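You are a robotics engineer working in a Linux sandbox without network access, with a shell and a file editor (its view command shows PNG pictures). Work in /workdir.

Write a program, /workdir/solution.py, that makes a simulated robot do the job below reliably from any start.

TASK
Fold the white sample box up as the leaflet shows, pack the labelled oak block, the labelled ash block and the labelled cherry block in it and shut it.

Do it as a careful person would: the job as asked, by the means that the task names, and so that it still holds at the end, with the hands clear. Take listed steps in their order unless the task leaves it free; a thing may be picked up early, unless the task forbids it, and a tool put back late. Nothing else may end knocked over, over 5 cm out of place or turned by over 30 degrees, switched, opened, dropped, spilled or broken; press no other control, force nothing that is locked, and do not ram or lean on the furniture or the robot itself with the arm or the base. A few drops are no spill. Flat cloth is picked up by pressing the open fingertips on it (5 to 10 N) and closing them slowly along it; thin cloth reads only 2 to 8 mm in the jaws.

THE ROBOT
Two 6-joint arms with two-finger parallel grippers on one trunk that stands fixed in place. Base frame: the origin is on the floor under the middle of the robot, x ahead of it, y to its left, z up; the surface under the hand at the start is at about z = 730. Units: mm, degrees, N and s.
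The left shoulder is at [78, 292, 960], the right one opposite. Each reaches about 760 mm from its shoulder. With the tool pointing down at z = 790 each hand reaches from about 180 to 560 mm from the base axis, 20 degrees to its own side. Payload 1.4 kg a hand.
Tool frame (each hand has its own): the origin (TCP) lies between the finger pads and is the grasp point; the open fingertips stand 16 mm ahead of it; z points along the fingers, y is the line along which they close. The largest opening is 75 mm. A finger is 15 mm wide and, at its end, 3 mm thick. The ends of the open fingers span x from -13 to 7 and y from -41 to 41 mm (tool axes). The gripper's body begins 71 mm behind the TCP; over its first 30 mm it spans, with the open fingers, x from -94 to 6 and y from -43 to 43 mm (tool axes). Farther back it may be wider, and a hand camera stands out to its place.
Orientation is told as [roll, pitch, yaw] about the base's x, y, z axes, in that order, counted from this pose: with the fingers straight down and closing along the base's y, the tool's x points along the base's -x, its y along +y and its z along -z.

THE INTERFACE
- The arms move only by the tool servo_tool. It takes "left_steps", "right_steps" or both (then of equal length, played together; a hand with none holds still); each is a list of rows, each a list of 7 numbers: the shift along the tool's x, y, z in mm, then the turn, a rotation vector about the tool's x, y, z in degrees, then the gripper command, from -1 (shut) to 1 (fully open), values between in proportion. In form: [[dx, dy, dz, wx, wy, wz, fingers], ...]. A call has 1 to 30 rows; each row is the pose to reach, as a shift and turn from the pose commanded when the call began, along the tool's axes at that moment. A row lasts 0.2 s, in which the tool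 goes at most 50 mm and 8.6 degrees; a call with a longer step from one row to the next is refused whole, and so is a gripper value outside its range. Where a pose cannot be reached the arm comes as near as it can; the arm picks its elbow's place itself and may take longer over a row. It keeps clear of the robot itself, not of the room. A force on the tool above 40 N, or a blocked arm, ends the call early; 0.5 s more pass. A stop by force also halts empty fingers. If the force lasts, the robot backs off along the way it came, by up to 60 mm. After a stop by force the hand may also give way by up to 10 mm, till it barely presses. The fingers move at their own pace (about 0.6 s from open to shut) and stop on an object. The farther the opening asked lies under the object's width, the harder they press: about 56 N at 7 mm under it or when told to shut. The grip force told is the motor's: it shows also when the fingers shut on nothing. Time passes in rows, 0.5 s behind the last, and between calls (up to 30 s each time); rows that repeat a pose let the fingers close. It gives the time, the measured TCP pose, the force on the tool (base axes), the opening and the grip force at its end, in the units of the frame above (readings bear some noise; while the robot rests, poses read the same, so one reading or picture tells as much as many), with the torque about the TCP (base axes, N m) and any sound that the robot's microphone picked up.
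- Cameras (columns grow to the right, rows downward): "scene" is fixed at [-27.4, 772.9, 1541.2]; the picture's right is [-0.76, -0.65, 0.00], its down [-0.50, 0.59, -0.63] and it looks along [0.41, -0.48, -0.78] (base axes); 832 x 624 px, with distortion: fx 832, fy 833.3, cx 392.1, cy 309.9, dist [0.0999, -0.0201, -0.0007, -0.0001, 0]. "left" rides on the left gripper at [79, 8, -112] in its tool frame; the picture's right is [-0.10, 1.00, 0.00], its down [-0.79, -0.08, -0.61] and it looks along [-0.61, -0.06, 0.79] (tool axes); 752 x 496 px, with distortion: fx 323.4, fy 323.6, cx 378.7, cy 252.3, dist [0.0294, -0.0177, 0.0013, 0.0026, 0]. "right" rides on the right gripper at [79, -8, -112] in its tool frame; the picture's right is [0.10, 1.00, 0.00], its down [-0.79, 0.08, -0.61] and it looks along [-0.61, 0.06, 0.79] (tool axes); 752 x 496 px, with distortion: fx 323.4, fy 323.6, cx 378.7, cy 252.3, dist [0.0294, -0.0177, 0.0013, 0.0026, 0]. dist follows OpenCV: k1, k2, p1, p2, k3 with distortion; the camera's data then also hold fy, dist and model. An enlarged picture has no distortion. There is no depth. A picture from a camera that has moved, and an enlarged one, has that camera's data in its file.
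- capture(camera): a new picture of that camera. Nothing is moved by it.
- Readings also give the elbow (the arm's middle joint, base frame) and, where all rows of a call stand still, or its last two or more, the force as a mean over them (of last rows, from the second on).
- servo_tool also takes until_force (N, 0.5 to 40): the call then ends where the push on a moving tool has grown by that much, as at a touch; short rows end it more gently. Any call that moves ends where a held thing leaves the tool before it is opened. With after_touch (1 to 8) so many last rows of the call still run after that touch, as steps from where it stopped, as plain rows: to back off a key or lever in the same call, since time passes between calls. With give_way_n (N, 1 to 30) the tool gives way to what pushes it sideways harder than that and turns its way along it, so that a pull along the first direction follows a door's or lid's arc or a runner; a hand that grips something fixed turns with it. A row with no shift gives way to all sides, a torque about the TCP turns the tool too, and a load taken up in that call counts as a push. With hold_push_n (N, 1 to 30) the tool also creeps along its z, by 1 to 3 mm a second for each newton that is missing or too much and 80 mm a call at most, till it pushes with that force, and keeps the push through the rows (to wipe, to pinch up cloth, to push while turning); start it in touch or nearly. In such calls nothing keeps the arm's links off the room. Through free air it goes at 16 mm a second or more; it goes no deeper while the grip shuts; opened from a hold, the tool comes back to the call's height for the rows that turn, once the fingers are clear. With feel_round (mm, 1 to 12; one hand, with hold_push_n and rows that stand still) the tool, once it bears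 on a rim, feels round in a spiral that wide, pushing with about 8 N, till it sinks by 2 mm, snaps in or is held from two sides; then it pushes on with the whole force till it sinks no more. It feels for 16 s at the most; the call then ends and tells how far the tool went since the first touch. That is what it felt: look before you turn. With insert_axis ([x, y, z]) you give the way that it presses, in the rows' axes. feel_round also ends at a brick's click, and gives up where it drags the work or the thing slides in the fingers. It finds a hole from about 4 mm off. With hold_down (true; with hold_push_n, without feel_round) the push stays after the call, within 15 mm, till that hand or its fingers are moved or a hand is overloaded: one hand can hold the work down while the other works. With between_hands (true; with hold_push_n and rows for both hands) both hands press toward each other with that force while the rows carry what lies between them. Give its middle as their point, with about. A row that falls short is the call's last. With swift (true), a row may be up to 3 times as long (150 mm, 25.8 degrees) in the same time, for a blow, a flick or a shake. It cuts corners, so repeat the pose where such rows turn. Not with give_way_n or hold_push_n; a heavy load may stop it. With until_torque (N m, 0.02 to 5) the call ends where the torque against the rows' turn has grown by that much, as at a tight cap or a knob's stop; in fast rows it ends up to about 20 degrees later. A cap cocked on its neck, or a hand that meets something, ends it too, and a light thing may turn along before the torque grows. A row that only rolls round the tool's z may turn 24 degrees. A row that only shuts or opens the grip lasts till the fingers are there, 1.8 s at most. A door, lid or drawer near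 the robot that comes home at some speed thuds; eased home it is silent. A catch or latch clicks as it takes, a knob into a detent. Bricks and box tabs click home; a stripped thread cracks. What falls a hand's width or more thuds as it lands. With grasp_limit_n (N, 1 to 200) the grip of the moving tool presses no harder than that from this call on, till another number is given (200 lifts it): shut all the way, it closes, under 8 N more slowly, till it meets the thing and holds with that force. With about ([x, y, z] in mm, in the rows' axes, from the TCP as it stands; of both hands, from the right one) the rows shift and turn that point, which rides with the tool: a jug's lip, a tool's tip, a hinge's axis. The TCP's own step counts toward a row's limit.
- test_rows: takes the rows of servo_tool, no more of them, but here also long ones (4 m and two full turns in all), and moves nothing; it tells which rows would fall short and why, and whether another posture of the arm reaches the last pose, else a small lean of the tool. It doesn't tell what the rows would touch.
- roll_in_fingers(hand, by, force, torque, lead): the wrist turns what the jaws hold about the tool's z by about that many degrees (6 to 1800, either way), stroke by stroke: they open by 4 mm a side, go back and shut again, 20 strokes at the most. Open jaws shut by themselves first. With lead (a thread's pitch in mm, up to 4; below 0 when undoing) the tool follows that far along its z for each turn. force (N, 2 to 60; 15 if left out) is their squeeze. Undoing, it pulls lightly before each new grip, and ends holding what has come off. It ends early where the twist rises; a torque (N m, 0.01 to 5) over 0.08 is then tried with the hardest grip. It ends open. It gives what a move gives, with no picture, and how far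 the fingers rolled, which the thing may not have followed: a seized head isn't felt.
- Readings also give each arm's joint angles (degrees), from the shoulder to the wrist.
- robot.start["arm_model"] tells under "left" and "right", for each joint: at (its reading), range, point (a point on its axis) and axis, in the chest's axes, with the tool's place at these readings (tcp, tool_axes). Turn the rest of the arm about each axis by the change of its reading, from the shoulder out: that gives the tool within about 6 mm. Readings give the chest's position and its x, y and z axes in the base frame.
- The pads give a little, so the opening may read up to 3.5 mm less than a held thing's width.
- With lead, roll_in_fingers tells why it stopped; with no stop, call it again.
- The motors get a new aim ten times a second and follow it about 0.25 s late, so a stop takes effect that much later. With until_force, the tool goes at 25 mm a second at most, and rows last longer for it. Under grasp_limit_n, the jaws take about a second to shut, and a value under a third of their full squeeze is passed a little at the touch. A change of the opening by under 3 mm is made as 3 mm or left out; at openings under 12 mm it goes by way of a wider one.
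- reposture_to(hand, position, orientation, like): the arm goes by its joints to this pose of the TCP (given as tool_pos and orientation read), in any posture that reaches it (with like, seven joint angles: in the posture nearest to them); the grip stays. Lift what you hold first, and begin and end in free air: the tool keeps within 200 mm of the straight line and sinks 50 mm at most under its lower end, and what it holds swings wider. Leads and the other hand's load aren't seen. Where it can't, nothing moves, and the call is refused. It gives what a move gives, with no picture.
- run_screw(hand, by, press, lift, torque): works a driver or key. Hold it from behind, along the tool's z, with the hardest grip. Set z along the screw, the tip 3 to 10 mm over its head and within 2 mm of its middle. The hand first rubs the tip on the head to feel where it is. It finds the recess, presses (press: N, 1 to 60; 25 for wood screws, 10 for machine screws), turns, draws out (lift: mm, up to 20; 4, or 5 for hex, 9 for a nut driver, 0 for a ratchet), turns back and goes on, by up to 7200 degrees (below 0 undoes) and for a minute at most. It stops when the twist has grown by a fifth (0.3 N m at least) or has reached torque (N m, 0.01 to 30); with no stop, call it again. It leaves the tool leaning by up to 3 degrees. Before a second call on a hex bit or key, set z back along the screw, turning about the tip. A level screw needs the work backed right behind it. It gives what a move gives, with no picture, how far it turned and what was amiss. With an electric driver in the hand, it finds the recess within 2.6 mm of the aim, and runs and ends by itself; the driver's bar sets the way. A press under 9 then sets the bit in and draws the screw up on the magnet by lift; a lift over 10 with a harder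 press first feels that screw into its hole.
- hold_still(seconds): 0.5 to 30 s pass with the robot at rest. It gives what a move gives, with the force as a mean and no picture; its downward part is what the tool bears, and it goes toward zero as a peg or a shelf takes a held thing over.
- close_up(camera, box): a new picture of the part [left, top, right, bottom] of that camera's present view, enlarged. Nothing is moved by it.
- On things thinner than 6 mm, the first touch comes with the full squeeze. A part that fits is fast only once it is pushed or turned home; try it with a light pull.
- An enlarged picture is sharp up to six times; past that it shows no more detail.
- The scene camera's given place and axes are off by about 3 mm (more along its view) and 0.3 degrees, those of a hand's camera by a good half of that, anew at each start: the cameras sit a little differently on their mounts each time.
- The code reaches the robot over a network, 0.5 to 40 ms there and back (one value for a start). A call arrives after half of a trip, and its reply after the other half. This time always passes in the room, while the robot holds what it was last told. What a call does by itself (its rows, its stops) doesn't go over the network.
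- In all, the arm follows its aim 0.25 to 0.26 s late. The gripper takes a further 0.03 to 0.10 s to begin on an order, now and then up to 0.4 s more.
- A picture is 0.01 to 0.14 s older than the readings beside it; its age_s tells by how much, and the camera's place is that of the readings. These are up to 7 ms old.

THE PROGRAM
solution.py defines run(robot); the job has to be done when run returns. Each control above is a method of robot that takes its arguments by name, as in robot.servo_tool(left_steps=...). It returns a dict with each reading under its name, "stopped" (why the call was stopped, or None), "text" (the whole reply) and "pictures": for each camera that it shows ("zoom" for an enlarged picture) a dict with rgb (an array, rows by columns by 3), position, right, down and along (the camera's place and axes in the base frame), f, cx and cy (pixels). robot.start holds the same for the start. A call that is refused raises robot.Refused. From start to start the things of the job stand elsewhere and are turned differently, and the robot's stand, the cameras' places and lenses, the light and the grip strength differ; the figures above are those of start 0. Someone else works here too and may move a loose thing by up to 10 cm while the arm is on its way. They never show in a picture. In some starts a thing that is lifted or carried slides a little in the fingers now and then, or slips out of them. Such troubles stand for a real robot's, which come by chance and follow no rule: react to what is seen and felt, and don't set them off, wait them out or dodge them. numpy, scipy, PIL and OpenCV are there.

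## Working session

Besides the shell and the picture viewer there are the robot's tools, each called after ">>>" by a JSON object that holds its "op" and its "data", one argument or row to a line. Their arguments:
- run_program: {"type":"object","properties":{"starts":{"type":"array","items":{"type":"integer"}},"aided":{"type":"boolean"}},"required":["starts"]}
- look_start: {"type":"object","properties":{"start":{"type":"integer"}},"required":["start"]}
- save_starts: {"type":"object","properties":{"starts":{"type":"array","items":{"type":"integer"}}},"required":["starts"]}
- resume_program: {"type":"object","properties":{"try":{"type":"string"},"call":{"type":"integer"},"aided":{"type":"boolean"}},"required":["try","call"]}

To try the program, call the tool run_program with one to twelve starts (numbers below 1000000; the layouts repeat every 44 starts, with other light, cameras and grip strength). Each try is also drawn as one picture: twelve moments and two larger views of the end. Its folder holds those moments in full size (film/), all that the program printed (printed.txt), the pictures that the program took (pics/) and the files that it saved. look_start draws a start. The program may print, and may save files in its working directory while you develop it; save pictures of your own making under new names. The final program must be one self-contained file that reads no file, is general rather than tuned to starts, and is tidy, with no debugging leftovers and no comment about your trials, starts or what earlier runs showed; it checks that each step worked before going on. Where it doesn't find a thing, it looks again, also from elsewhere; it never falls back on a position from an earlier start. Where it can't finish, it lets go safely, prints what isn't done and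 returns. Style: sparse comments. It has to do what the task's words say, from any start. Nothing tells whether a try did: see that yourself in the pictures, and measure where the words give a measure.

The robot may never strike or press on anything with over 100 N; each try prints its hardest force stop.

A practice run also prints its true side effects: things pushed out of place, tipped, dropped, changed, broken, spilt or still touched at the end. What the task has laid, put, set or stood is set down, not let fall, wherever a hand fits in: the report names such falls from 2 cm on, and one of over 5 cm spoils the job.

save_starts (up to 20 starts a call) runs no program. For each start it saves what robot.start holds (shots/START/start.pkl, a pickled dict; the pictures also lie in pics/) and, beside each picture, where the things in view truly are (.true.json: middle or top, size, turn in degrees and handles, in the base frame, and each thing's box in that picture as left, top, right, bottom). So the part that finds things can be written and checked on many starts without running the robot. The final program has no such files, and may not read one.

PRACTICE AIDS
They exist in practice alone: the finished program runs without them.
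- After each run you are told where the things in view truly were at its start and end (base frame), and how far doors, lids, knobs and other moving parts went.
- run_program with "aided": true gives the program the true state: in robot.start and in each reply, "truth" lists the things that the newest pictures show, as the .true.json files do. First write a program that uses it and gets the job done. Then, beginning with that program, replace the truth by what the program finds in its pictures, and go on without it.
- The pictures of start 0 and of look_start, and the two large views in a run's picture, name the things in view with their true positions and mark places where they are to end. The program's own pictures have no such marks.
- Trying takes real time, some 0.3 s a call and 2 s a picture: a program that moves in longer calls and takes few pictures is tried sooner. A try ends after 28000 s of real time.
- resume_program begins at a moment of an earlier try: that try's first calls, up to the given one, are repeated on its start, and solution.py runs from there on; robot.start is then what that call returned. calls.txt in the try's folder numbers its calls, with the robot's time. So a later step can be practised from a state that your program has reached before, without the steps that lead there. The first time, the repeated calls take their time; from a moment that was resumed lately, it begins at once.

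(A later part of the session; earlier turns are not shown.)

```bash
cd /workdir; cat src/core.py src/model.py
```

```text
"""Folds the sample box, packs the three blocks in it and shuts it."""
import re
from collections import Counter, namedtuple
from contextlib import suppress
from itertools import product

import cv2
import numpy as np
from scipy.ndimage import map_coordinates
from scipy.spatial.distance import cdist
from scipy.spatial.transform import Rotation

TABLE = 730.0
UP = np.array([0.0, 0.0, 1.0])
NONE = np.zeros(3)


class Trouble(Exception):
    """A step that could not be done."""


class NoWay(Trouble):
    """No clear way was found."""


# ---------------------------------------------------------------- geometry

def vec(*values):
    return np.array(values, float)


def unit(v):
    return np.asarray(v, float) / np.linalg.norm(v)


def rv(degrees):
    return cv2.Rodrigues(np.radians(np.asarray(degrees, float)))[0]


def turn_of(R):
    w = vec(R[2, 1] - R[1, 2], R[0, 2] - R[2, 0], R[1, 0] - R[0, 1]) / 2
    sine, cosine = np.linalg.norm(w), (np.trace(R) - 1) / 2
    if cosine < -0.99:
        return np.degrees(cv2.Rodrigues(np.ascontiguousarray(R))[0].ravel())
    return np.degrees(w * (np.arctan2(sine, cosine) / sine if sine > 1e-9 else 1.0))


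def T(R=np.eye(3), p=NONE):
    M = np.eye(4)
    M[:3, :3] = R
    M[:3, 3] = p
    return M


def inv(M):
    return T(M[:3, :3].T, -M[:3, :3].T @ M[:3, 3])


def apply(M, points):
    return np.asarray(points, float) @ M[:3, :3].T + M[:3, 3]


def about(point, degrees):
    R = rv(degrees)
    return T(R, point - R @ point)


def squared(R):
    U, _, V = np.linalg.svd(R)
    return U @ V


def blend(A, B, share):
    R = A[:3, :3] @ rv(turn_of(A[:3, :3].T @ B[:3, :3]) * share)
    return T(R, A[:3, 3] + (B[:3, 3] - A[:3, 3]) * share)


def gap(A, B):
    return np.linalg.norm(B[:3, 3] - A[:3, 3]), np.linalg.norm(turn_of(A[:3, :3].T @ B[:3, :3]))


def flat_pose(x, y, yaw, z=TABLE):
    return T(rv([0, 0, yaw]), [x, y, z])


def yaw_of(M):
    return np.degrees(np.arctan2(M[1, 0], M[0, 0]))


def wrap(angle, period=360.0):
    return (angle + period / 2) % period - period / 2


def cos(degrees):
    return np.cos(np.radians(degrees))


def sin(degrees):
    return np.sin(np.radians(degrees))


# ---------------------------------------------------------------- the arms

DOWN = np.diag([-1.0, 1.0, -1.0])
TIP = vec(1.5, 0, 16)
JOINTS = [0, 1, 3, 4, 5, 6]
STIFFNESS = np.radians([80, 80, 80, 10, 10, 10])  # N m per degree
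FRICTION = vec(0.25, 1.0, 0.6, 0.5, 0.48, 0.42)  # degrees of lag
SAG = vec(0, 0, -0.3, 0, 0, 0)
GIVE = 0.16  # mm per N that the readings don't show

# A pose of the tool, the force it is to exert at the tool point `at`, and its opening.
Aim = namedtuple('Aim', 'pose force at opening', defaults=(NONE, TIP, None))


def stacked(aims):
    return Aim(*(np.array(column, float) for column in zip(*aims)))


def moved(frame, aim):
    return aim._replace(pose=frame @ aim.pose, force=aim.force @ frame[:3, :3].T)


def lifted(aim, height):
    return aim._replace(pose=T(p=UP * height) @ aim.pose, force=NONE)


def pressing(aim, press, sideways=NONE):
    return aim._replace(pose=T(p=-UP * GIVE * press) @ aim.pose, force=sideways - press * UP)


def placed(point, R, at=TIP):
    return T(R, np.asarray(point, float) - R @ at)


def leaning(heading, lean):
    """Fingers level with each other, pointing down and by `lean` toward the heading."""
    return rv([0, 0, heading]) @ rv([0, -lean, 0]) @ DOWN


def sole(lean):
    return vec(1.5 + 5.5 * np.clip(lean / 5, -1, 1), 0, 16)


class Kinematics:
    def __init__(self, model, chest):
        self.axes = np.array([unit(a) for a in np.array(model['axis'])[JOINTS]])
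        self.points = p = np.array(model['point'])[JOINTS] + chest
        self.zero = np.array(model['at'])[JOINTS]
        self.limits = np.array(model['range'], float)[JOINTS]
        self.tool = T(squared(np.array(model['tool_axes']).T), np.array(model['tcp']) + chest)
        wrist = p[5] + self.axes[5] * ((p[4] - p[5]) @ self.axes[5])
        self.wrist = apply(inv(self.tool), wrist)
        self.lengths = np.linalg.norm([p[2] - p[1], p[3] - p[2], wrist - p[3]], axis=1)
        self.neck = np.linalg.norm((p[1] - p[0])[:2])
        shapes = self.shape(self.pose(self.zero + np.eye(7, 6, -1)))[0]
        self.signs = np.sign(np.diag(shapes[1:] - shapes[0]))
        self.origin = self.zero - self.signs * shapes[0]

    def chain(self, q):
        """The tool's pose, and each joint's axis and a point on it; q may hold many postures."""
        M, axes, points = np.broadcast_to(np.eye(4), q.shape[:-1] + (4, 4)), [], []
        for axis, point, angle in zip(self.axes, self.points, (q - self.zero).T):
            axes.append(M[..., :3, :3] @ axis)
            points.append(M[..., :3, :3] @ point + M[..., :3, 3])
            K = np.zeros((4, 4))
            K[:3] = np.c_[np.cross(np.eye(3), axis), np.cross(point, axis)]
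            M = M @ (np.eye(4) + np.multiply.outer(sin(angle), K) + np.multiply.outer(1 - cos(angle), K @ K))
        return M @ self.tool, np.stack(axes, -2), np.stack(points, -2)

    def pose(self, q):
        return self.chain(q)[0]

    def torques(self, q, force, at):
        M, axes, points = self.chain(q)
        point = (M[..., :3, :3] @ at[..., None])[..., 0] + M[..., :3, 3]
        return (np.cross(axes, point[..., None, :] - points) * force[..., None, :]).sum(-1) / 1000

    def shape(self, poses):
        """For many poses at once: the links' angles, the reach left, and shoulder, elbow and wrist points."""
        upper, fore, hand = self.lengths
        x, z = poses[:, :3, 0], poses[:, :3, 2]
        wrist = poses[:, :3, :3] @ self.wrist + poses[:, :3, 3]
        heading = np.arctan2(*(wrist - self.points[0])[:, 1::-1].T)
        out = np.c_[np.cos(heading), np.sin(heading), 0 * heading]

        def ray(rise):
            return out * np.cos(rise)[:, None] + UP * np.sin(rise)[:, None]
        shoulder = vec(*self.points[0][:2], self.points[1][2]) + self.neck * out
        pitch = np.arctan2((z * out).sum(1), -z[:, 2]) - np.pi / 2
        knuckle = wrist - hand * ray(pitch)
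        d = knuckle - shoulder
        span = np.linalg.norm(d, axis=1)
        rise = np.arctan2(d[:, 2], (d * out).sum(1)) + np.arccos(
            np.clip((upper ** 2 + span ** 2 - fore ** 2) / (2 * upper * span), -1, 1))
        bend = np.arccos(np.clip((span ** 2 - upper ** 2 - fore ** 2) / (2 * upper * fore), -1, 1))
        across = ray(pitch + np.pi / 2)
        sway = np.arcsin(np.clip((z * np.cross(UP, out)).sum(1), -1, 1))
        roll = np.arctan2((np.cross(x, across) * z).sum(1), -(x * across).sum(1))
        angles = np.degrees(np.c_[heading, rise, bend, rise - bend - pitch, sway, roll])
        return angles, upper + fore - span, (shoulder, shoulder + upper * ray(rise), knuckle, wrist, across)

    def inverse(self, poses):
        """Joint angles for each pose, and the degrees left to the nearest limit."""
        angles, reach, _ = self.shape(poses)
        q = self.origin + self.signs * angles
        slack = np.minimum(q - self.limits[:, 0], self.limits[:, 1] - q).min(1)
        return q, np.minimum(slack, reach / 2 - 1)


class Arm:
    """Plans in true coordinates and makes up for joint offsets, friction and softness."""

    def __init__(self, cell, hand):
        start = cell.robot.start
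        self.cell, self.hand = cell, hand
        self.kin = Kinematics(start['arm_model'][hand], vec(0, 0, round(start['chest position'][2])))
        self.offset, self.bias, self.lag = np.zeros(6), SAG, FRICTION.copy()
        self.opening, self.adrift, self.laden = self.read('opening'), False, False
        self.rest, self.brace, self.floor = vec(-15, -5, 95, 70, 90, 0), None, 0.0
        self.mount = inv(self.kin.pose(self.joints())) @ camera_pose(start['pictures'][hand])
        self.restart()

    def read(self, name):
        return self.cell.reply[f'{self.hand}_{name}']

    def joints(self):
        return np.array(self.read('joint angles'))[JOINTS]

    def read_pose(self):
        roll, pitch, yaw = self.read('orientation')
        return T(rv([0, 0, yaw]) @ rv([0, pitch, 0]) @ rv([roll, 0, 0]) @ DOWN, self.read('tool_pos'))

    def restart(self):
        self.sent, self.q = self.read_pose(), self.joints()
        self.side, self.torque, self.force = np.zeros(6), np.zeros(6), NONE

    def pose(self):
        return self.kin.pose(self.joints() + self.offset)

    def goal(self):
        return self.kin.pose(self.q + self.offset)

    def command(self, q, torque):
        self.side = np.clip(self.side + (q - self.q) / 0.05, -1, 1)
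        self.q, self.torque = q, torque
        row = {self: (self.kin.pose(q + self.bias + self.lag * self.side + torque / STIFFNESS), self.opening)}
        if self.brace:
            arm, hold = self.brace
            row.update(arm.command(arm.q, arm.kin.torques(arm.q, hold.force - self.force * (0.5, 0.5, 0), hold.at)))
        return row

    def solve(self, pose):
        (q,), (slack,) = self.kin.inverse(pose[None])
        if slack < -4:
            raise Trouble('a pose is out of the %s arm\'s reach' % self.hand)
        return q - self.offset

    def row(self, aim):
        q, self.force = self.solve(aim.pose), aim.force
        return self.command(q, self.kin.torques(q, aim.force, aim.at))

    def move(self, *aims, step=30.0, turn=6.0, hold=0, ease=False, **options):
        """Goes through the aims in straight lines."""
        rows = []
        for aim in aims:
            self.solve(aim.pose)
        for aim in aims:
            A, B, torque, force = self.goal() @ T(p=aim.at), aim.pose @ T(p=aim.at), self.torque, self.force
            change = np.abs(self.kin.torques(self.q, aim.force, aim.at) - torque).max()
            count = int(np.ceil(max(*np.divide(gap(A, B), (step, turn)), change / 0.7, 1.0) - 0.01))
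            self.opening = self.opening if aim.opening is None else aim.opening
            shares = np.arange(1, count + 1) / count
            if ease and aim is aims[-1]:
                shares = np.r_[shares[:-1], 1 - vec(0.45, 0.15, 0.03, 0) / count]
            for share in shares:
                q = self.kin.inverse((blend(A, B, share) @ T(p=-aim.at))[None])[0][0] - self.offset
                self.force = force + share * (aim.force - force)
                rows.append(self.command(q, torque + share * (self.kin.torques(q, aim.force, aim.at) - torque)))
        self.send(rows + rows[-1:] * hold, **options)

    def follow(self, aims, limit=8.0, gain=0.7, **options):
        """Goes from aim to aim against a load, adding what force it takes to stay on the way."""
        extra = NONE
        for aim in aims:
            self.move(aim._replace(force=aim.force + extra), **options)
            SPY.watch and told(SPY.watch, 'step %s' % (aim.force + extra).round(1), True)  #D
            levers = self.kin.torques(self.q, np.eye(3), aim.at)
            give = levers / STIFFNESS @ levers.T * np.radians(1000) + GIVE * np.eye(3)
            extra = extra + gain * np.linalg.solve(give, apply(aim.pose, aim.at) - apply(self.pose(), aim.at))
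            extra = extra * min(1, limit / np.linalg.norm(extra))

    def swing(self, *stops, pace=7.0):
        rows = []
        for q in stops:
            start = self.q
            count = int(np.ceil(max(np.abs((q - start) / [0.8, 0.8, 1, 1, 1, 1.2]).max() / pace, 1)))
            rows += [self.command(start + (q - start) * (i + 1) / count, np.zeros(6)) for i in range(count)]
        self.send(rows, grasp_limit_n=200)

    def grip(self, opening, hold=0, **options):
        self.opening = opening
        self.send([self.command(self.q, self.torque)] * (1 + hold), **options)

    def settle(self, within=1.5):
        """In free air, corrects what the readings say is left of the way."""
        for _ in range(2):
            shift, turn = gap(self.pose() @ T(p=TIP), self.goal() @ T(p=TIP))
            if shift < within and turn < 0.4 * within:
                return
            error = np.clip(self.q - self.joints(), -1.2, 1.2)
            before = self.bias + self.lag * self.side
            self.side = np.where(np.abs(error) > 0.25, np.sign(error), self.side)
            self.bias = np.clip(self.bias + 0.5 * error, -1.2, 1.2)
            after = self.bias + self.lag * self.side
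            self.send([{self: (self.kin.pose(self.q + before + (after - before) * share), self.opening)}
                       for share in (0.55, 0.8, 0.93, 1.0)])

    def send(self, rows, **options):
        """Each row tells the pose to command and the opening, for this arm and for one that braces it."""
        arms, again, stride = list(rows[0]), 0, 49.0
        while rows:
            steps, last = [], {arm: arm.sent for arm in arms}
            for row in rows:
                count = int(max(max(np.divide(gap(last[arm], row[arm][0]), (stride, 8.4))) for arm in arms)) + 1
                steps += [{arm: (blend(last[arm], row[arm][0], (i + 1) / count), row[arm][1]) for arm in arms}
                          for i in range(count)]
                last = {arm: row[arm][0] for arm in arms}
            tables, rows = {}, steps[30:]
            for arm in arms:
                back, table = inv(arm.sent), tables.setdefault(arm.hand + '_steps', [])
                for arm.sent, opening in (step[arm] for step in steps[:30]):
                    D = back @ arm.sent
                    table.append([float(x) for x in (*D[:3, 3], *turn_of(D[:3, :3]), np.clip(opening / 37.5 - 1, -1, 1))])
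            reply = self.cell.order('servo_tool', **tables, **options)
            short = [float(mm) + 4 * float(degrees)
                     for mm, degrees in re.findall(r'short by ([\d.]+) mm and ([\d.]+) degrees', reply['text'])]
            for arm in arms:
                arm.adrift |= bool(short)
            if reply['stopped']:
                for arm in self.cell.arms.values():
                    arm.sent, arm.adrift = arm.read_pose(), True
            # A pad that merely comes off the card stops the call too; the push is then built up again gently.
            parted = re.search(r'row (\d+).*left the tool', reply['stopped'] or '')
            if parted and not self.laden and again < 4:
                rows, again, stride = steps[max(int(parted.group(1)) - 2, 0):], again + 1, 10.0
            elif reply['stopped'] or max(short, default=0) > 12 or 'would meet' in reply['text']:
                for arm in arms:
                    arm.restart()
                raise Trouble('the %s arm was stopped' % self.hand)

    def anchor(self):
        """In free air after a stop: commands a known pose, from which the rows count again."""
        R = self.sent[:3, :3] @ DOWN
        angles = np.degrees([np.arctan2(R[2, 1], R[2, 2]), -np.arcsin(R[2, 0]), np.arctan2(R[1, 0], R[0, 0])])
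        with suppress(self.cell.robot.Refused):
            self.cell.order('reposture_to', hand=self.hand, position=self.sent[:3, 3].tolist(), orientation=angles.tolist(),
                            like=list(self.read('joint angles')))
            self.adrift, self.bias = False, SAG

# ---------------------------------------------------------------- the blank
# Box axes: u across the box, v from its front toward the lid, w up from the table.

CARD = 3.0


def mirrored(points):
    return points + [(-u, v) for u, v in points[::-1]]


def make_panels():
    """name: (parent, point on the crease, crease axis, outline, outline edges that are creases)"""
    panels = {
        'base': (None, None, None, mirrored([(96.5, -86.5), (96.5, 86.5)]), range(4)),
        'front': ('base', (0, -86.5), (-1, 0), mirrored([(97.5, -134.7), (97.5, -86.5)]), (1, 3)),
        'top': ('front', (0, -134.7), (-1, 0), mirrored([(93.2, -141.4), (93.2, -134.7)]), (1, 3)),
        'inner': ('top', (0, -141.4), (-1, 0),
                  mirrored([(35.0, -186.0), (37.0, -189.2), (68.2, -189.2), (70.2, -186.0), (90.3, -186.0),
                            (93.0, -141.4)]), (5,)),
        'back': ('base', (0, 86.5), (1, 0), mirrored([(96.2, 86.5), (96.2, 134.7)]), (1, 3)),
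        'lid': ('back', (0, 134.7), (1, 0), mirrored([(92.2, 134.7), (92.2, 297.2)]), range(4)),
        'tuck': ('lid', (0, 297.2), (1, 0), mirrored([(86.7, 297.2), (75.3, 336.3)]), (3,)),
    }
    for tag, s in (('+', 1), ('-', -1)):
        def half(points):
            return [(s * u, v) for u, v in points]
        panels['side' + tag] = ('base', (s * 96.5, 0), (0, -s),
                                half([(96.5, -83.2), (143.5, -83.2), (143.5, 83.2), (96.5, 83.2)]), (0, 2, 3))
        panels['front ear' + tag] = ('side' + tag, (0, -83.2), (-1, 0),
                                     half([(99.6, -83.2), (99.6, -142.2), (131.8, -142.2), (141.8, -122.0),
                                           (141.8, -83.2)]), (4,))
        panels['back ear' + tag] = ('side' + tag, (0, 83.2), (1, 0),
                                    half([(99.6, 83.2), (99.6, 138.3), (132.0, 138.3), (141.8, 118.3),
                                          (141.8, 83.2)]), (4,))
        panels['wing' + tag] = ('lid', (s * 92.2, 0), (0, -s),
                                half([(92.2, 140.7), (99.5, 142.0), (107.0, 147.3), (115.3, 156.5),
                                      (123.5, 169.3), (131.7, 185.3), (131.7, 274.5), (92.2, 290.2)]), (7,))
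    return panels


PANELS = make_panels()
CREASES = [name for name in PANELS if name != 'base']
SLOTS = [[(s * 34.4, -77.2), (s * 70.8, -77.2), (s * 70.8, -81.7), (s * 34.4, -81.7)] for s in (1, -1)]


def family(name):
    return [name] + [kin for child in CREASES if PANELS[child][0] == name for kin in family(child)]


def panel_frames(angles):
    """For each panel, the motion that takes its place in the flat blank to its folded place."""
    frames = {'base': np.eye(4)}
    for name in CREASES:
        parent, point, axis = PANELS[name][:3]
        p = np.array([*point, CARD / 2])
        R = rv(np.array([*axis, 0.0]) * angles.get(name, 0.0))
        frames[name] = frames[parent] @ T(R, p - R @ p)
    return frames


def face_samples(spacing=12.0):
    samples = {}
    for name, panel in PANELS.items():
        outline = np.array(panel[3], np.float32)
        low, high = outline.min(0), outline.max(0)
        u, v = (np.linspace(a, b, int((b - a) / spacing) + 2) for a, b in zip(low, high))
        samples[name] = np.array([(x, y, CARD / 2) for x in u for y in v
                                  if cv2.pointPolygonTest(outline, (float(x), float(y)), True) > -2])
    return samples


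FACE_POINTS = face_samples()


def card_points(angles, names=PANELS, above=8.0):
    """Points of the panels that stand up from the table, in box axes."""
    frames = panel_frames(angles)
    points = np.concatenate([apply(frames[name], FACE_POINTS[name]) for name in names])
    return np.r_[points[points[:, 2] > above], [(0, 0, -500)]]
```

```bash
cd /workdir; cat src/plan.py src/cell.py
```

```text
# ---------------------------------------------------------------- keeping clear

# Balls in tool axes (x, y, z, radius); a finger's y counts outward from its pad.
FINGER = np.array([(1.5, 1, 10, 6), (-3, 3, -3, 9), (-3, 4, -20, 11), (-22, 4, -14, 9), (-5, 9, -42, 14),
                   (-42, 7, -36, 13), (-30, 12, -56, 15), (-66, 10, -52, 13), (-89, 14, -64, 15), (-44, 12, -74, 15),
                   (-3, 15, -57, 13)])
HOUSING = np.array([(x, y, -75, 22) for x in (-10, -44, -78) for y in (-24, 24)]
                   + [(-44, 0, z, 33) for z in (-112, -145, -175)]
                   + [(5, 0, -122, 13), (32, 0, -122, 12), (58, 0, -122, 12), (87, 0, -123, 19)])
HAND = np.r_[FINGER, FINGER * vec(1, -1, 1, 1), HOUSING][:, :3]
SPREAD = np.outer(np.repeat([0.5, -0.5, 0], [len(FINGER), len(FINGER), len(HOUSING)]), [0, 1, 0])
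RADII = np.r_[FINGER[:, 3], FINGER[:, 3], HOUSING[:, 3], 34, 36, 36, 44, 42, 42, 42, 42, 46, 42, 42]
BERTH = RADII + np.r_[np.zeros(len(HAND) + 3), 0, 8, 16, 26, 36, 45, 45, 45]  # what the other arm has to keep off
TIPS = [0, 1, len(FINGER), len(FINGER) + 1]
PLATFORM = vec(-300, -440, 795), vec(175, 440, 868)


def balls(arm, poses, opening):
    """Centres of the balls that cover the arm, for each pose."""
    own = HAND + np.multiply.outer(opening, SPREAD)
    shoulder, elbow, knuckle, wrist, across = arm.kin.shape(poses)[2]
    links = ([wrist + 74 * across, (2 * wrist + knuckle) / 3 + 66 * across, (2 * wrist + knuckle) / 3 - 10 * across]
             + [knuckle + (elbow - knuckle) * k for k in np.linspace(0, 1, 6)]
             + [elbow + (shoulder - elbow) * k for k in (0.25, 0.5)])
    return np.concatenate([own @ poses[:, :3, :3].transpose(0, 2, 1) + poses[:, None, :3, 3], np.stack(links, 1)], 1)


def outside(points, low, high):
    d = np.maximum(low - points, points - high)
    return np.linalg.norm(np.maximum(d, 0), axis=-1) + np.minimum(d.max(-1), 0)


def apart(centres, points):
    """For each set of balls, its distance from the points."""
    return (cdist(centres.reshape(-1, 3), points).min(1).reshape(len(centres), -1) - RADII).min(1)


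def between(centres, others):
    """For each set of balls, its distance from all sets of the other arm."""
    distances = cdist(centres.reshape(-1, 3), others.reshape(-1, 3)) - np.tile(BERTH, len(others))
    return (distances.min(1).reshape(len(centres), -1) - BERTH).min(1)


def bulk(arm, q=None):
    """The arm's balls in that posture, or as it stands."""
    return balls(arm, arm.kin.pose((arm.q if q is None else q) + arm.offset)[None], arm.opening)


def body_room(arm, centres):
    """How far the balls are from the robot's platform, and the hand from its own shoulder and upper arm."""
    hand, shoulder = centres[:, :len(HAND)], arm.kin.points[0] * (1, 1, 0)
    own = np.concatenate([centres[:, -2:], np.broadcast_to(shoulder + np.outer((890, 960), UP), (len(centres), 2, 3))], 1)
    near = np.linalg.norm(hand[:, :, None] - own[:, None], axis=-1) - RADII[:len(HAND), None] - (42, 42, 58, 70)
    return np.minimum((outside(centres, *PLATFORM) - RADII).min(1), near.min((1, 2)))


def room(cell, arm, poses, opening, at_block=False):
    """For each pose, how far the arm is from its limits and from the fixed things."""
    centres = balls(arm, poses, opening)
    margins = [2 * arm.kin.inverse(poses)[1], body_room(arm, centres),
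               np.delete(centres[..., 2] - RADII - TABLE, TIPS, 1).min(1) * 3]
    if not at_block:
        # A finger that came down on card beyond the table's edge would tip the box off.
        margins.append(np.maximum(centres[:, TIPS, 0] - cell.table_edge - 15, 4 * (centres[:, TIPS, 2] - TABLE - 23)).min(1))
    for name, (frame, low, high) in cell.obstacles.items():
        if not (at_block and name == 'board'):
            margins.append((outside(apply(inv(frame), centres), low, high) - RADII).min(1))
    return np.min(margins, 0)


def loaded(cell, arm, aims):
    """Room for the stacked aims and for the poses commanded to exert their forces, and how far those lead."""
    q = arm.kin.inverse(aims.pose)[0] - arm.offset
    led = arm.kin.pose(q + arm.kin.torques(q, aims.force, aims.at) / STIFFNESS)
    centres = balls(arm, led, aims.opening)
    margin = np.min([room(cell, arm, aims.pose, aims.opening), 4 * arm.kin.inverse(led)[1] + 4, body_room(arm, centres)], 0)
    return margin, centres, np.linalg.norm(led[:, :3, 3] - aims.pose[:, :3, 3], axis=1)


def backed(pose, distance):
    return pose @ T(p=-UP * distance)


def raised(pose, height):
    return T(p=UP * max(0.0, TABLE + height - apply(pose, TIP)[2])) @ pose


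def way_room(cell, arm, stops, others):
    """The least room on a way that goes by the joints from stop to stop."""
    q = np.concatenate([np.linspace(a, b, int(np.abs(b - a).max() / 3) + 2)[1:] for a, b in zip(stops, stops[1:])])
    poses = arm.kin.pose(q + arm.offset)
    centres = balls(arm, poses, arm.opening)
    return min(room(cell, arm, poses, arm.opening).min(), apart(centres, cell.card()).min(),
               centres[:, TIPS, 2].min() - TABLE - 12, between(centres, others).min() - 8)


def posture(arm, pose):
    (q,), (slack,) = arm.kin.inverse(pose[None])
    return q - arm.offset if slack > -1 else None


def route(cell, arm, start, end, others):
    """The shortest way between two postures that is clear, and by how much it has less room than its ends allow."""
    here, there = arm.kin.pose(np.array([start, end]) + arm.offset)
    ways, dice = [[start, end]], np.random.default_rng(cell.failures.total())
    for height in (90, 140, 200):
        for stops in ((raised(here, height), raised(there, height)), (backed(here, height - 50), backed(there, height - 50))):
            ways.append([start, *(q for q in (posture(arm, pose) for pose in stops) if q is not None), end])
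    for i in range(120):
        way = ways[1 + i % 6]
        middle = (way[1] + way[-2] + arm.rest * i / 60) / (2 + i / 60) + dice.normal(0, 8 + i / 6, 6)
        if np.all(np.abs(middle - arm.kin.limits.mean(1)) < np.ptp(arm.kin.limits, axis=1) / 2 - 4):
            ways.append([start, way[1], middle, way[-2], end])
    enough = min(16.0, way_room(cell, arm, [end, end], others) - 2, way_room(cell, arm, [start, start], others) - 2)
    margins = []
    for i, way in enumerate(ways):
        margins.append(way_room(cell, arm, way, others))
        if max(margins) >= enough - i / 25:
            break
    best = int(np.argmax(margins))
    return ways[best][1:], enough - margins[best] if margins[best] > min(enough - 5, 0) else np.inf


def convoy(cell, *orders):
    """Each order lists the arms that move in turn, with their postures; plays the first order that is clear."""
    options = []
    for order in orders:
        at, legs, lack = {arm: arm.q for arm in cell.arms.values()}, [], 0.0
        for arm, end in order:
            if end is None:
                raise NoWay('a pose is out of reach')
            others = bulk(cell.other(arm), at[cell.other(arm)])
            if between(bulk(arm, end), others)[0] < 0:
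                lack = np.inf
            if lack < np.inf and np.abs(end - at[arm]).max() > 0.2:
                stops, short = route(cell, arm, at[arm], end, others)
                at[arm], legs, lack = end, legs + [(arm, stops)], max(lack, short)
        options.append((lack, legs))
        if lack < 5:
            break
    lack, legs = min(options, key=lambda option: option[0])
    if lack == np.inf:
        raise NoWay('there is no clear way')
    for arm, stops in legs:
        if arm.adrift:
            arm.anchor()
        arm.swing(*stops)


def travel(cell, arm, pose):
    convoy(cell, [(arm, posture(arm, pose))])


def retreat(cell, arm, distance):
    """Draws the hand back and up, as far as the arm can and by the line that has most room."""
    here, others, options = arm.goal(), bulk(cell.other(arm)), []
    for upward in (0.5, 0.0, 1.0):
        way = unit(upward * UP - (1 - upward) * here[:3, 2]) * distance
        poses = np.array([T(p=way * share) @ here for share in np.linspace(0, 1, 9)])
        margin = np.minimum(room(cell, arm, poses, arm.opening), between(balls(arm, poses, arm.opening), others) - 4)
        count = np.argmax(np.r_[margin < min(margin[0], 2) - 1, True])
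        options.append((count, poses[count - 1]))
    arm.move(Aim(max(options, key=lambda option: option[0])[1]), step=15)


def park(cell, arm):
    other = cell.other(arm)
    convoy(cell, [(arm, arm.rest)], [(other, other.rest), (arm, arm.rest)])


def bring(cell, arm, aim, *later):
    """To the aim, with the other arm sent to rest if it is in the way there or at the later aims."""
    arm.opening = aim.opening
    other, aims = cell.other(arm), stacked([aim, *later])
    centres = np.r_[balls(arm, aims.pose, aims.opening), loaded(cell, arm, aims)[1]]
    go, yields = (arm, posture(arm, aim.pose)), (other, other.rest)
    orders = [go], [yields, go], [(arm, arm.rest), yields, go]
    convoy(cell, *orders[int(between(centres, bulk(other)).min() < 30):])


def bring_both(cell, arm, aim, others_aim):
    other = cell.other(arm)
    arm.opening, other.opening = aim.opening, others_aim.opening
    one, two = (arm, posture(arm, aim.pose)), (other, posture(other, others_aim.pose))
    rests = (other, other.rest), (arm, arm.rest)
    convoy(cell, [one, two], [two, one], [rests[0], one, two], [rests[1], two, one], [*rests, two, one], [*rests[::-1], one, two])

# ---------------------------------------------------------------- looking

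class Cell:
    """The robot, and what is known of the things before it."""

    def __init__(self, robot):
        self.robot, self.reply, self.heard = robot, robot.start, ''
        self.box, self.angles, self.locked = flat_pose(400, 170, 0), dict.fromkeys(CREASES, 0.0), set()
        self.mount_errors = {name: np.zeros(6) for name in MOUNT}
        self.obstacles, self.table_edge = {}, 0.0
        self.chosen, self.failures = None, Counter()
        self.arms = {hand: Arm(self, hand) for hand in ('left', 'right')}

    def other(self, arm):
        return self.arms['left' if arm.hand == 'right' else 'right']

    def card(self, names=PANELS, above=8.0):
        return apply(self.box, card_points(self.angles, names, above))

    def order(self, control, **arguments):
        self.reply = getattr(self.robot, control)(**arguments)
        self.heard += self.reply.get('heard') or ''
        return self.reply

    def wait(self, seconds=0.5):
        self.order('hold_still', seconds=seconds)

    def look(self, name):
        return View(self, name, self.robot.capture(camera=name)['pictures'][name])

    def zoom(self):
        scene = self.robot.start['pictures']['scene']
        local = apply(inv(camera_pose(scene)), self.card(above=-9)[:-1])
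        pixels = local[:, :2] / local[:, 2:] * scene['f'] + (scene['cx'], scene['cy'])
        part = np.clip([pixels.min(0) - 45, pixels.max(0) + 45], 0, scene['rgb'].shape[1::-1]).astype(int)
        return View(self, 'scene', self.robot.close_up(camera='scene', box=part.ravel().tolist())['pictures']['zoom'])


def in_sight(cameras, points):
    """For each place of a hand's camera, the share of the points that the gripper leaves in its picture."""
    local = (points - cameras[:, None, :3, 3]) @ cameras[:, :3, :3]
    x, y = np.moveaxis(local[..., :2] / np.maximum(local[..., 2:], 1), -1, 0)
    return ((np.abs(x) < 1.08) & (y > -0.73) & (y < 0.9 * np.maximum(0, np.abs(x) - 0.35) - 0.2)).mean(1)


def lookouts(arm, middle, distances, slants, count=4000):
    """Places of the arm's camera that have the middle in the upper half of the picture."""
    low, high = (-180, slants[0], -180, -28, distances[0]), (180, slants[1], 180, -20, distances[1])
    draws = np.random.default_rng(len(arm.cell.failures)).uniform(low, high, (count, 5))
    rays = Rotation.from_euler('ZYZ', draws[:, :3] + (0, 180, 0), degrees=True)
    cameras = np.tile(np.eye(4), (count, 1, 1))
    cameras[:, :3, :3] = (rays * Rotation.from_euler('X', draws[:, 3:4], degrees=True)).as_matrix()
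    cameras[:, :3, 3] = middle - draws[:, 4:] * rays.apply(UP)
    return cameras


def go_look(cell, arm, points, earlier=(), distances=(270, 400), slants=(15, 50), focus=None):
    """Takes the arm's camera to where it sees these points, in a posture unlike those of earlier views."""
    focus, other, now = points if focus is None else focus, cell.other(arm), arm.goal() @ arm.mount
    middle = (points.min(0) + points.max(0) + 2 * focus.mean(0)) / 4
    cameras = np.r_[[now], lookouts(arm, middle, distances, slants)]
    q, slack = arm.kin.inverse(cameras @ inv(arm.mount))
    rays = cameras[:, :3, 3] - middle
    distance = np.linalg.norm(rays, axis=1)
    merit = 20 * in_sight(cameras, points) + 20 * in_sight(cameras, focus) - np.abs(q - arm.q).max(1) / 25 - distance / 50
    merit += np.minimum(rays[:, 1] * (1 if arm.hand == 'left' else -1), 60) / 25
    merit[0] += 3 if distances[0] < distance[0] < distances[1] + 30 and rays[0, 2] > distance[0] * cos(slants[1] + 3) else -99
    if len(earlier):
        merit += np.minimum(cdist(q, np.array(earlier)).min(1), 80) / 4
    best = np.argsort(-merit)
    best = best[slack[best] > 6][:300]
    poses = cameras[best] @ inv(arm.mount)
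    centres = balls(arm, poses, 75.0)
    margin = np.min([room(cell, arm, poses, 75.0) + 10, apart(centres, cell.card()), centres[:, TIPS, 2].min(1) - TABLE - 55,
                     between(centres, bulk(other)) - 10], 0)
    for i in best[margin > 25][:4]:
        with suppress(Trouble):
            return travel(cell, arm, cameras[i] @ inv(arm.mount)) if i else None


def check(cell, *worked):
    """Looks at the box with all cameras, and again from elsewhere while they leave doubt."""
    box, angles, views = cell.box, dict(cell.angles), []
    shown = {name for crease in worked for name in family(crease)}
    for again in range(4):
        points = cell.card(above=-9)[:-1:6]
        for arm in cell.arms.values():
            go_look(cell, arm, points, [view.q for view in views if view.arm is arm], focus=cell.card(shown or PANELS, -9)[:-1:3])
        cell.wait()
        views = views[-3:] + [cell.look('left'), cell.look('right'), cell.zoom() if again < 2 else cell.look('scene')]
        doubts = track(cell, views, worked)
        found, share = support(cell, views)
        report(cell, views, worked, doubts)  #D
        if found < 60 or share < 0.6:
            cell.box, cell.angles = box, dict(angles)
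        elif again or share > 0.7 and all(doubts[name] < 3 or name == 'inner' for name in worked):
            return
    raise Trouble('the box is not to be seen')


def glance(cell, arm):
    """Just before a hand touches the box: whether it is still there, and just where as seen from this hand."""
    cell.wait()
    last, views = cell.box, [cell.look(arm.hand), cell.look('scene')]
    locate(cell, views)
    if np.any(np.greater(gap(last, cell.box), (7, 2.5))):
        raise Trouble('the box has moved')
    cell.box = last
    refine(cell, views[:1], (3, 2, 1.5), {name: 2.0 for name in CREASES if cell.angles[name] > 3}, shift=2.0)
    glanced(cell, views, last)  #D


def calibrate(cell):
    """Finds the flat blank, and learns from views of it how the arms' readings and the cameras' places are off."""
    views = [cell.look('scene')]
    cell.box = search(views, lambda eye: box_edges(flat_pose(400, 170, 0), cell.angles, eye), flat_pose(400, 170, 0), 220, 60, 12)[0]
    refine(cell, views, (12, 8, 5, 3, 2), {}, True)
    sights, points = [cell.look(hand) for hand in cell.arms], cell.card(above=-9)[:-1:6]
    for view in sights:
        register(cell, views, view)
    sights = [views[0], *sights]
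    frame, score = find_leaflet(sights)
    cell.obstacles['leaflet'] = leaflet_block(T(p=(-25, 0, 0)) @ frame, 240) if score > 20 else leaflet_block(flat_pose(530, 0, 0), 900)
    postures = {arm: [arm.q] for arm in cell.arms.values()}
    for _ in range(7):
        for arm, earlier in postures.items():
            go_look(cell, arm, points, earlier, (200, 330), (10, 55))
            earlier.append(arm.q)
        cell.wait()
        for hand in cell.arms:
            register(cell, views, cell.look(hand))
    for view in sights:
        view.locate()
    frame, score = find_leaflet(sights)
    if score > 20:
        cell.obstacles['leaflet'] = leaflet_block(frame)
    calibrated(cell, views, frame, score)  #D
    enough = all(sum(view.arm is arm for view in views) >= 4 for arm in postures)
    return sights + views[-6:] if enough and support(cell, [cell.look('scene')])[1] > 0.72 else None


def scout(cell, arm, spot, earlier=(), radius=130):
    """The blocks that this hand's camera sees from above the spot."""
    ring = np.arange(0, 360, 20)
    go_look(cell, arm, spot + radius * np.c_[cos(ring), sin(ring), 0 * ring], earlier, (280, 420), (0, 28 + 6 * len(earlier)))
    cell.wait()
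    return blocks_in(cell, cell.look(arm.hand), spot, radius + 110)


def blocks_in(cell, view, spot, span):
    board, *corners = cell.obstacles['board']
    blocks = []
    for block in find_blocks(view, spot, span, TABLE + BOARD[2] + BLOCK[2]):
        ray = apply(block.pose, (LABEL_PLACE, 0, BLOCK[2] / 2)) - view.eye
        drop = 0 if outside(apply(inv(board), block.pose[:3, 3]), *corners) < 0 else BOARD[2] - CARD / 2
        blocks.append(block._replace(pose=T(p=-drop * ray / ray[2]) @ block.pose))
    spotted(cell, view, blocks)  #D
    return blocks


def find_board(cell, views):
    """The board lies under the row of blocks."""
    arm, earlier = cell.arms['right'], []
    blocks = max((blocks_in(cell, view, vec(450, -180, TABLE), 320) for view in views), key=len)
    for place in [(450, -200), (300, -280), (600, -200), (450, -380), (450, -50), (450, -200)]:
        spot = np.mean([block.pose[:3, 3] for block in blocks], 0) if blocks else vec(*place, TABLE + 30)
        blocks = scout(cell, arm, spot, earlier)
        earlier.append(arm.q)
        if len(blocks) >= 3:
            break
    if not blocks:
        raise Trouble('the blocks are not to be seen')
    middle = np.median([block.pose[:3, 3] for block in blocks], 0)
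    yaw = np.median([wrap(yaw_of(inv(blocks[0].pose) @ block.pose), 180) for block in blocks]) + yaw_of(blocks[0].pose)
    return flat_pose(*middle[:2], yaw), -BOARD / 2 * (1, 1, 2), vec(*BOARD[:2] / 2, BOARD[2] + BLOCK[2])


def survey(cell):
    # Till the board is found, it may lie anywhere.
    cell.obstacles['board'] = flat_pose(0, 0, 0), vec(-2000, -2000, -99), vec(2000, 2000, 35)
    for _ in range(3):
        views = calibrate(cell)
        if views:
            break
        for arm in cell.arms.values():
            arm.offset[:] = 0
            park(cell, arm)
        cell.wait()
    else:
        raise Trouble('the blank is not to be seen')
    cell.obstacles['board'] = find_board(cell, views[:3])
    cell.table_edge = find_table_edge(cell, views)
    note('board', cell.obstacles['board'][0][:2, 3], round(yaw_of(cell.obstacles['board'][0])), 'edge', cell.table_edge)  #D
    check(cell)
```

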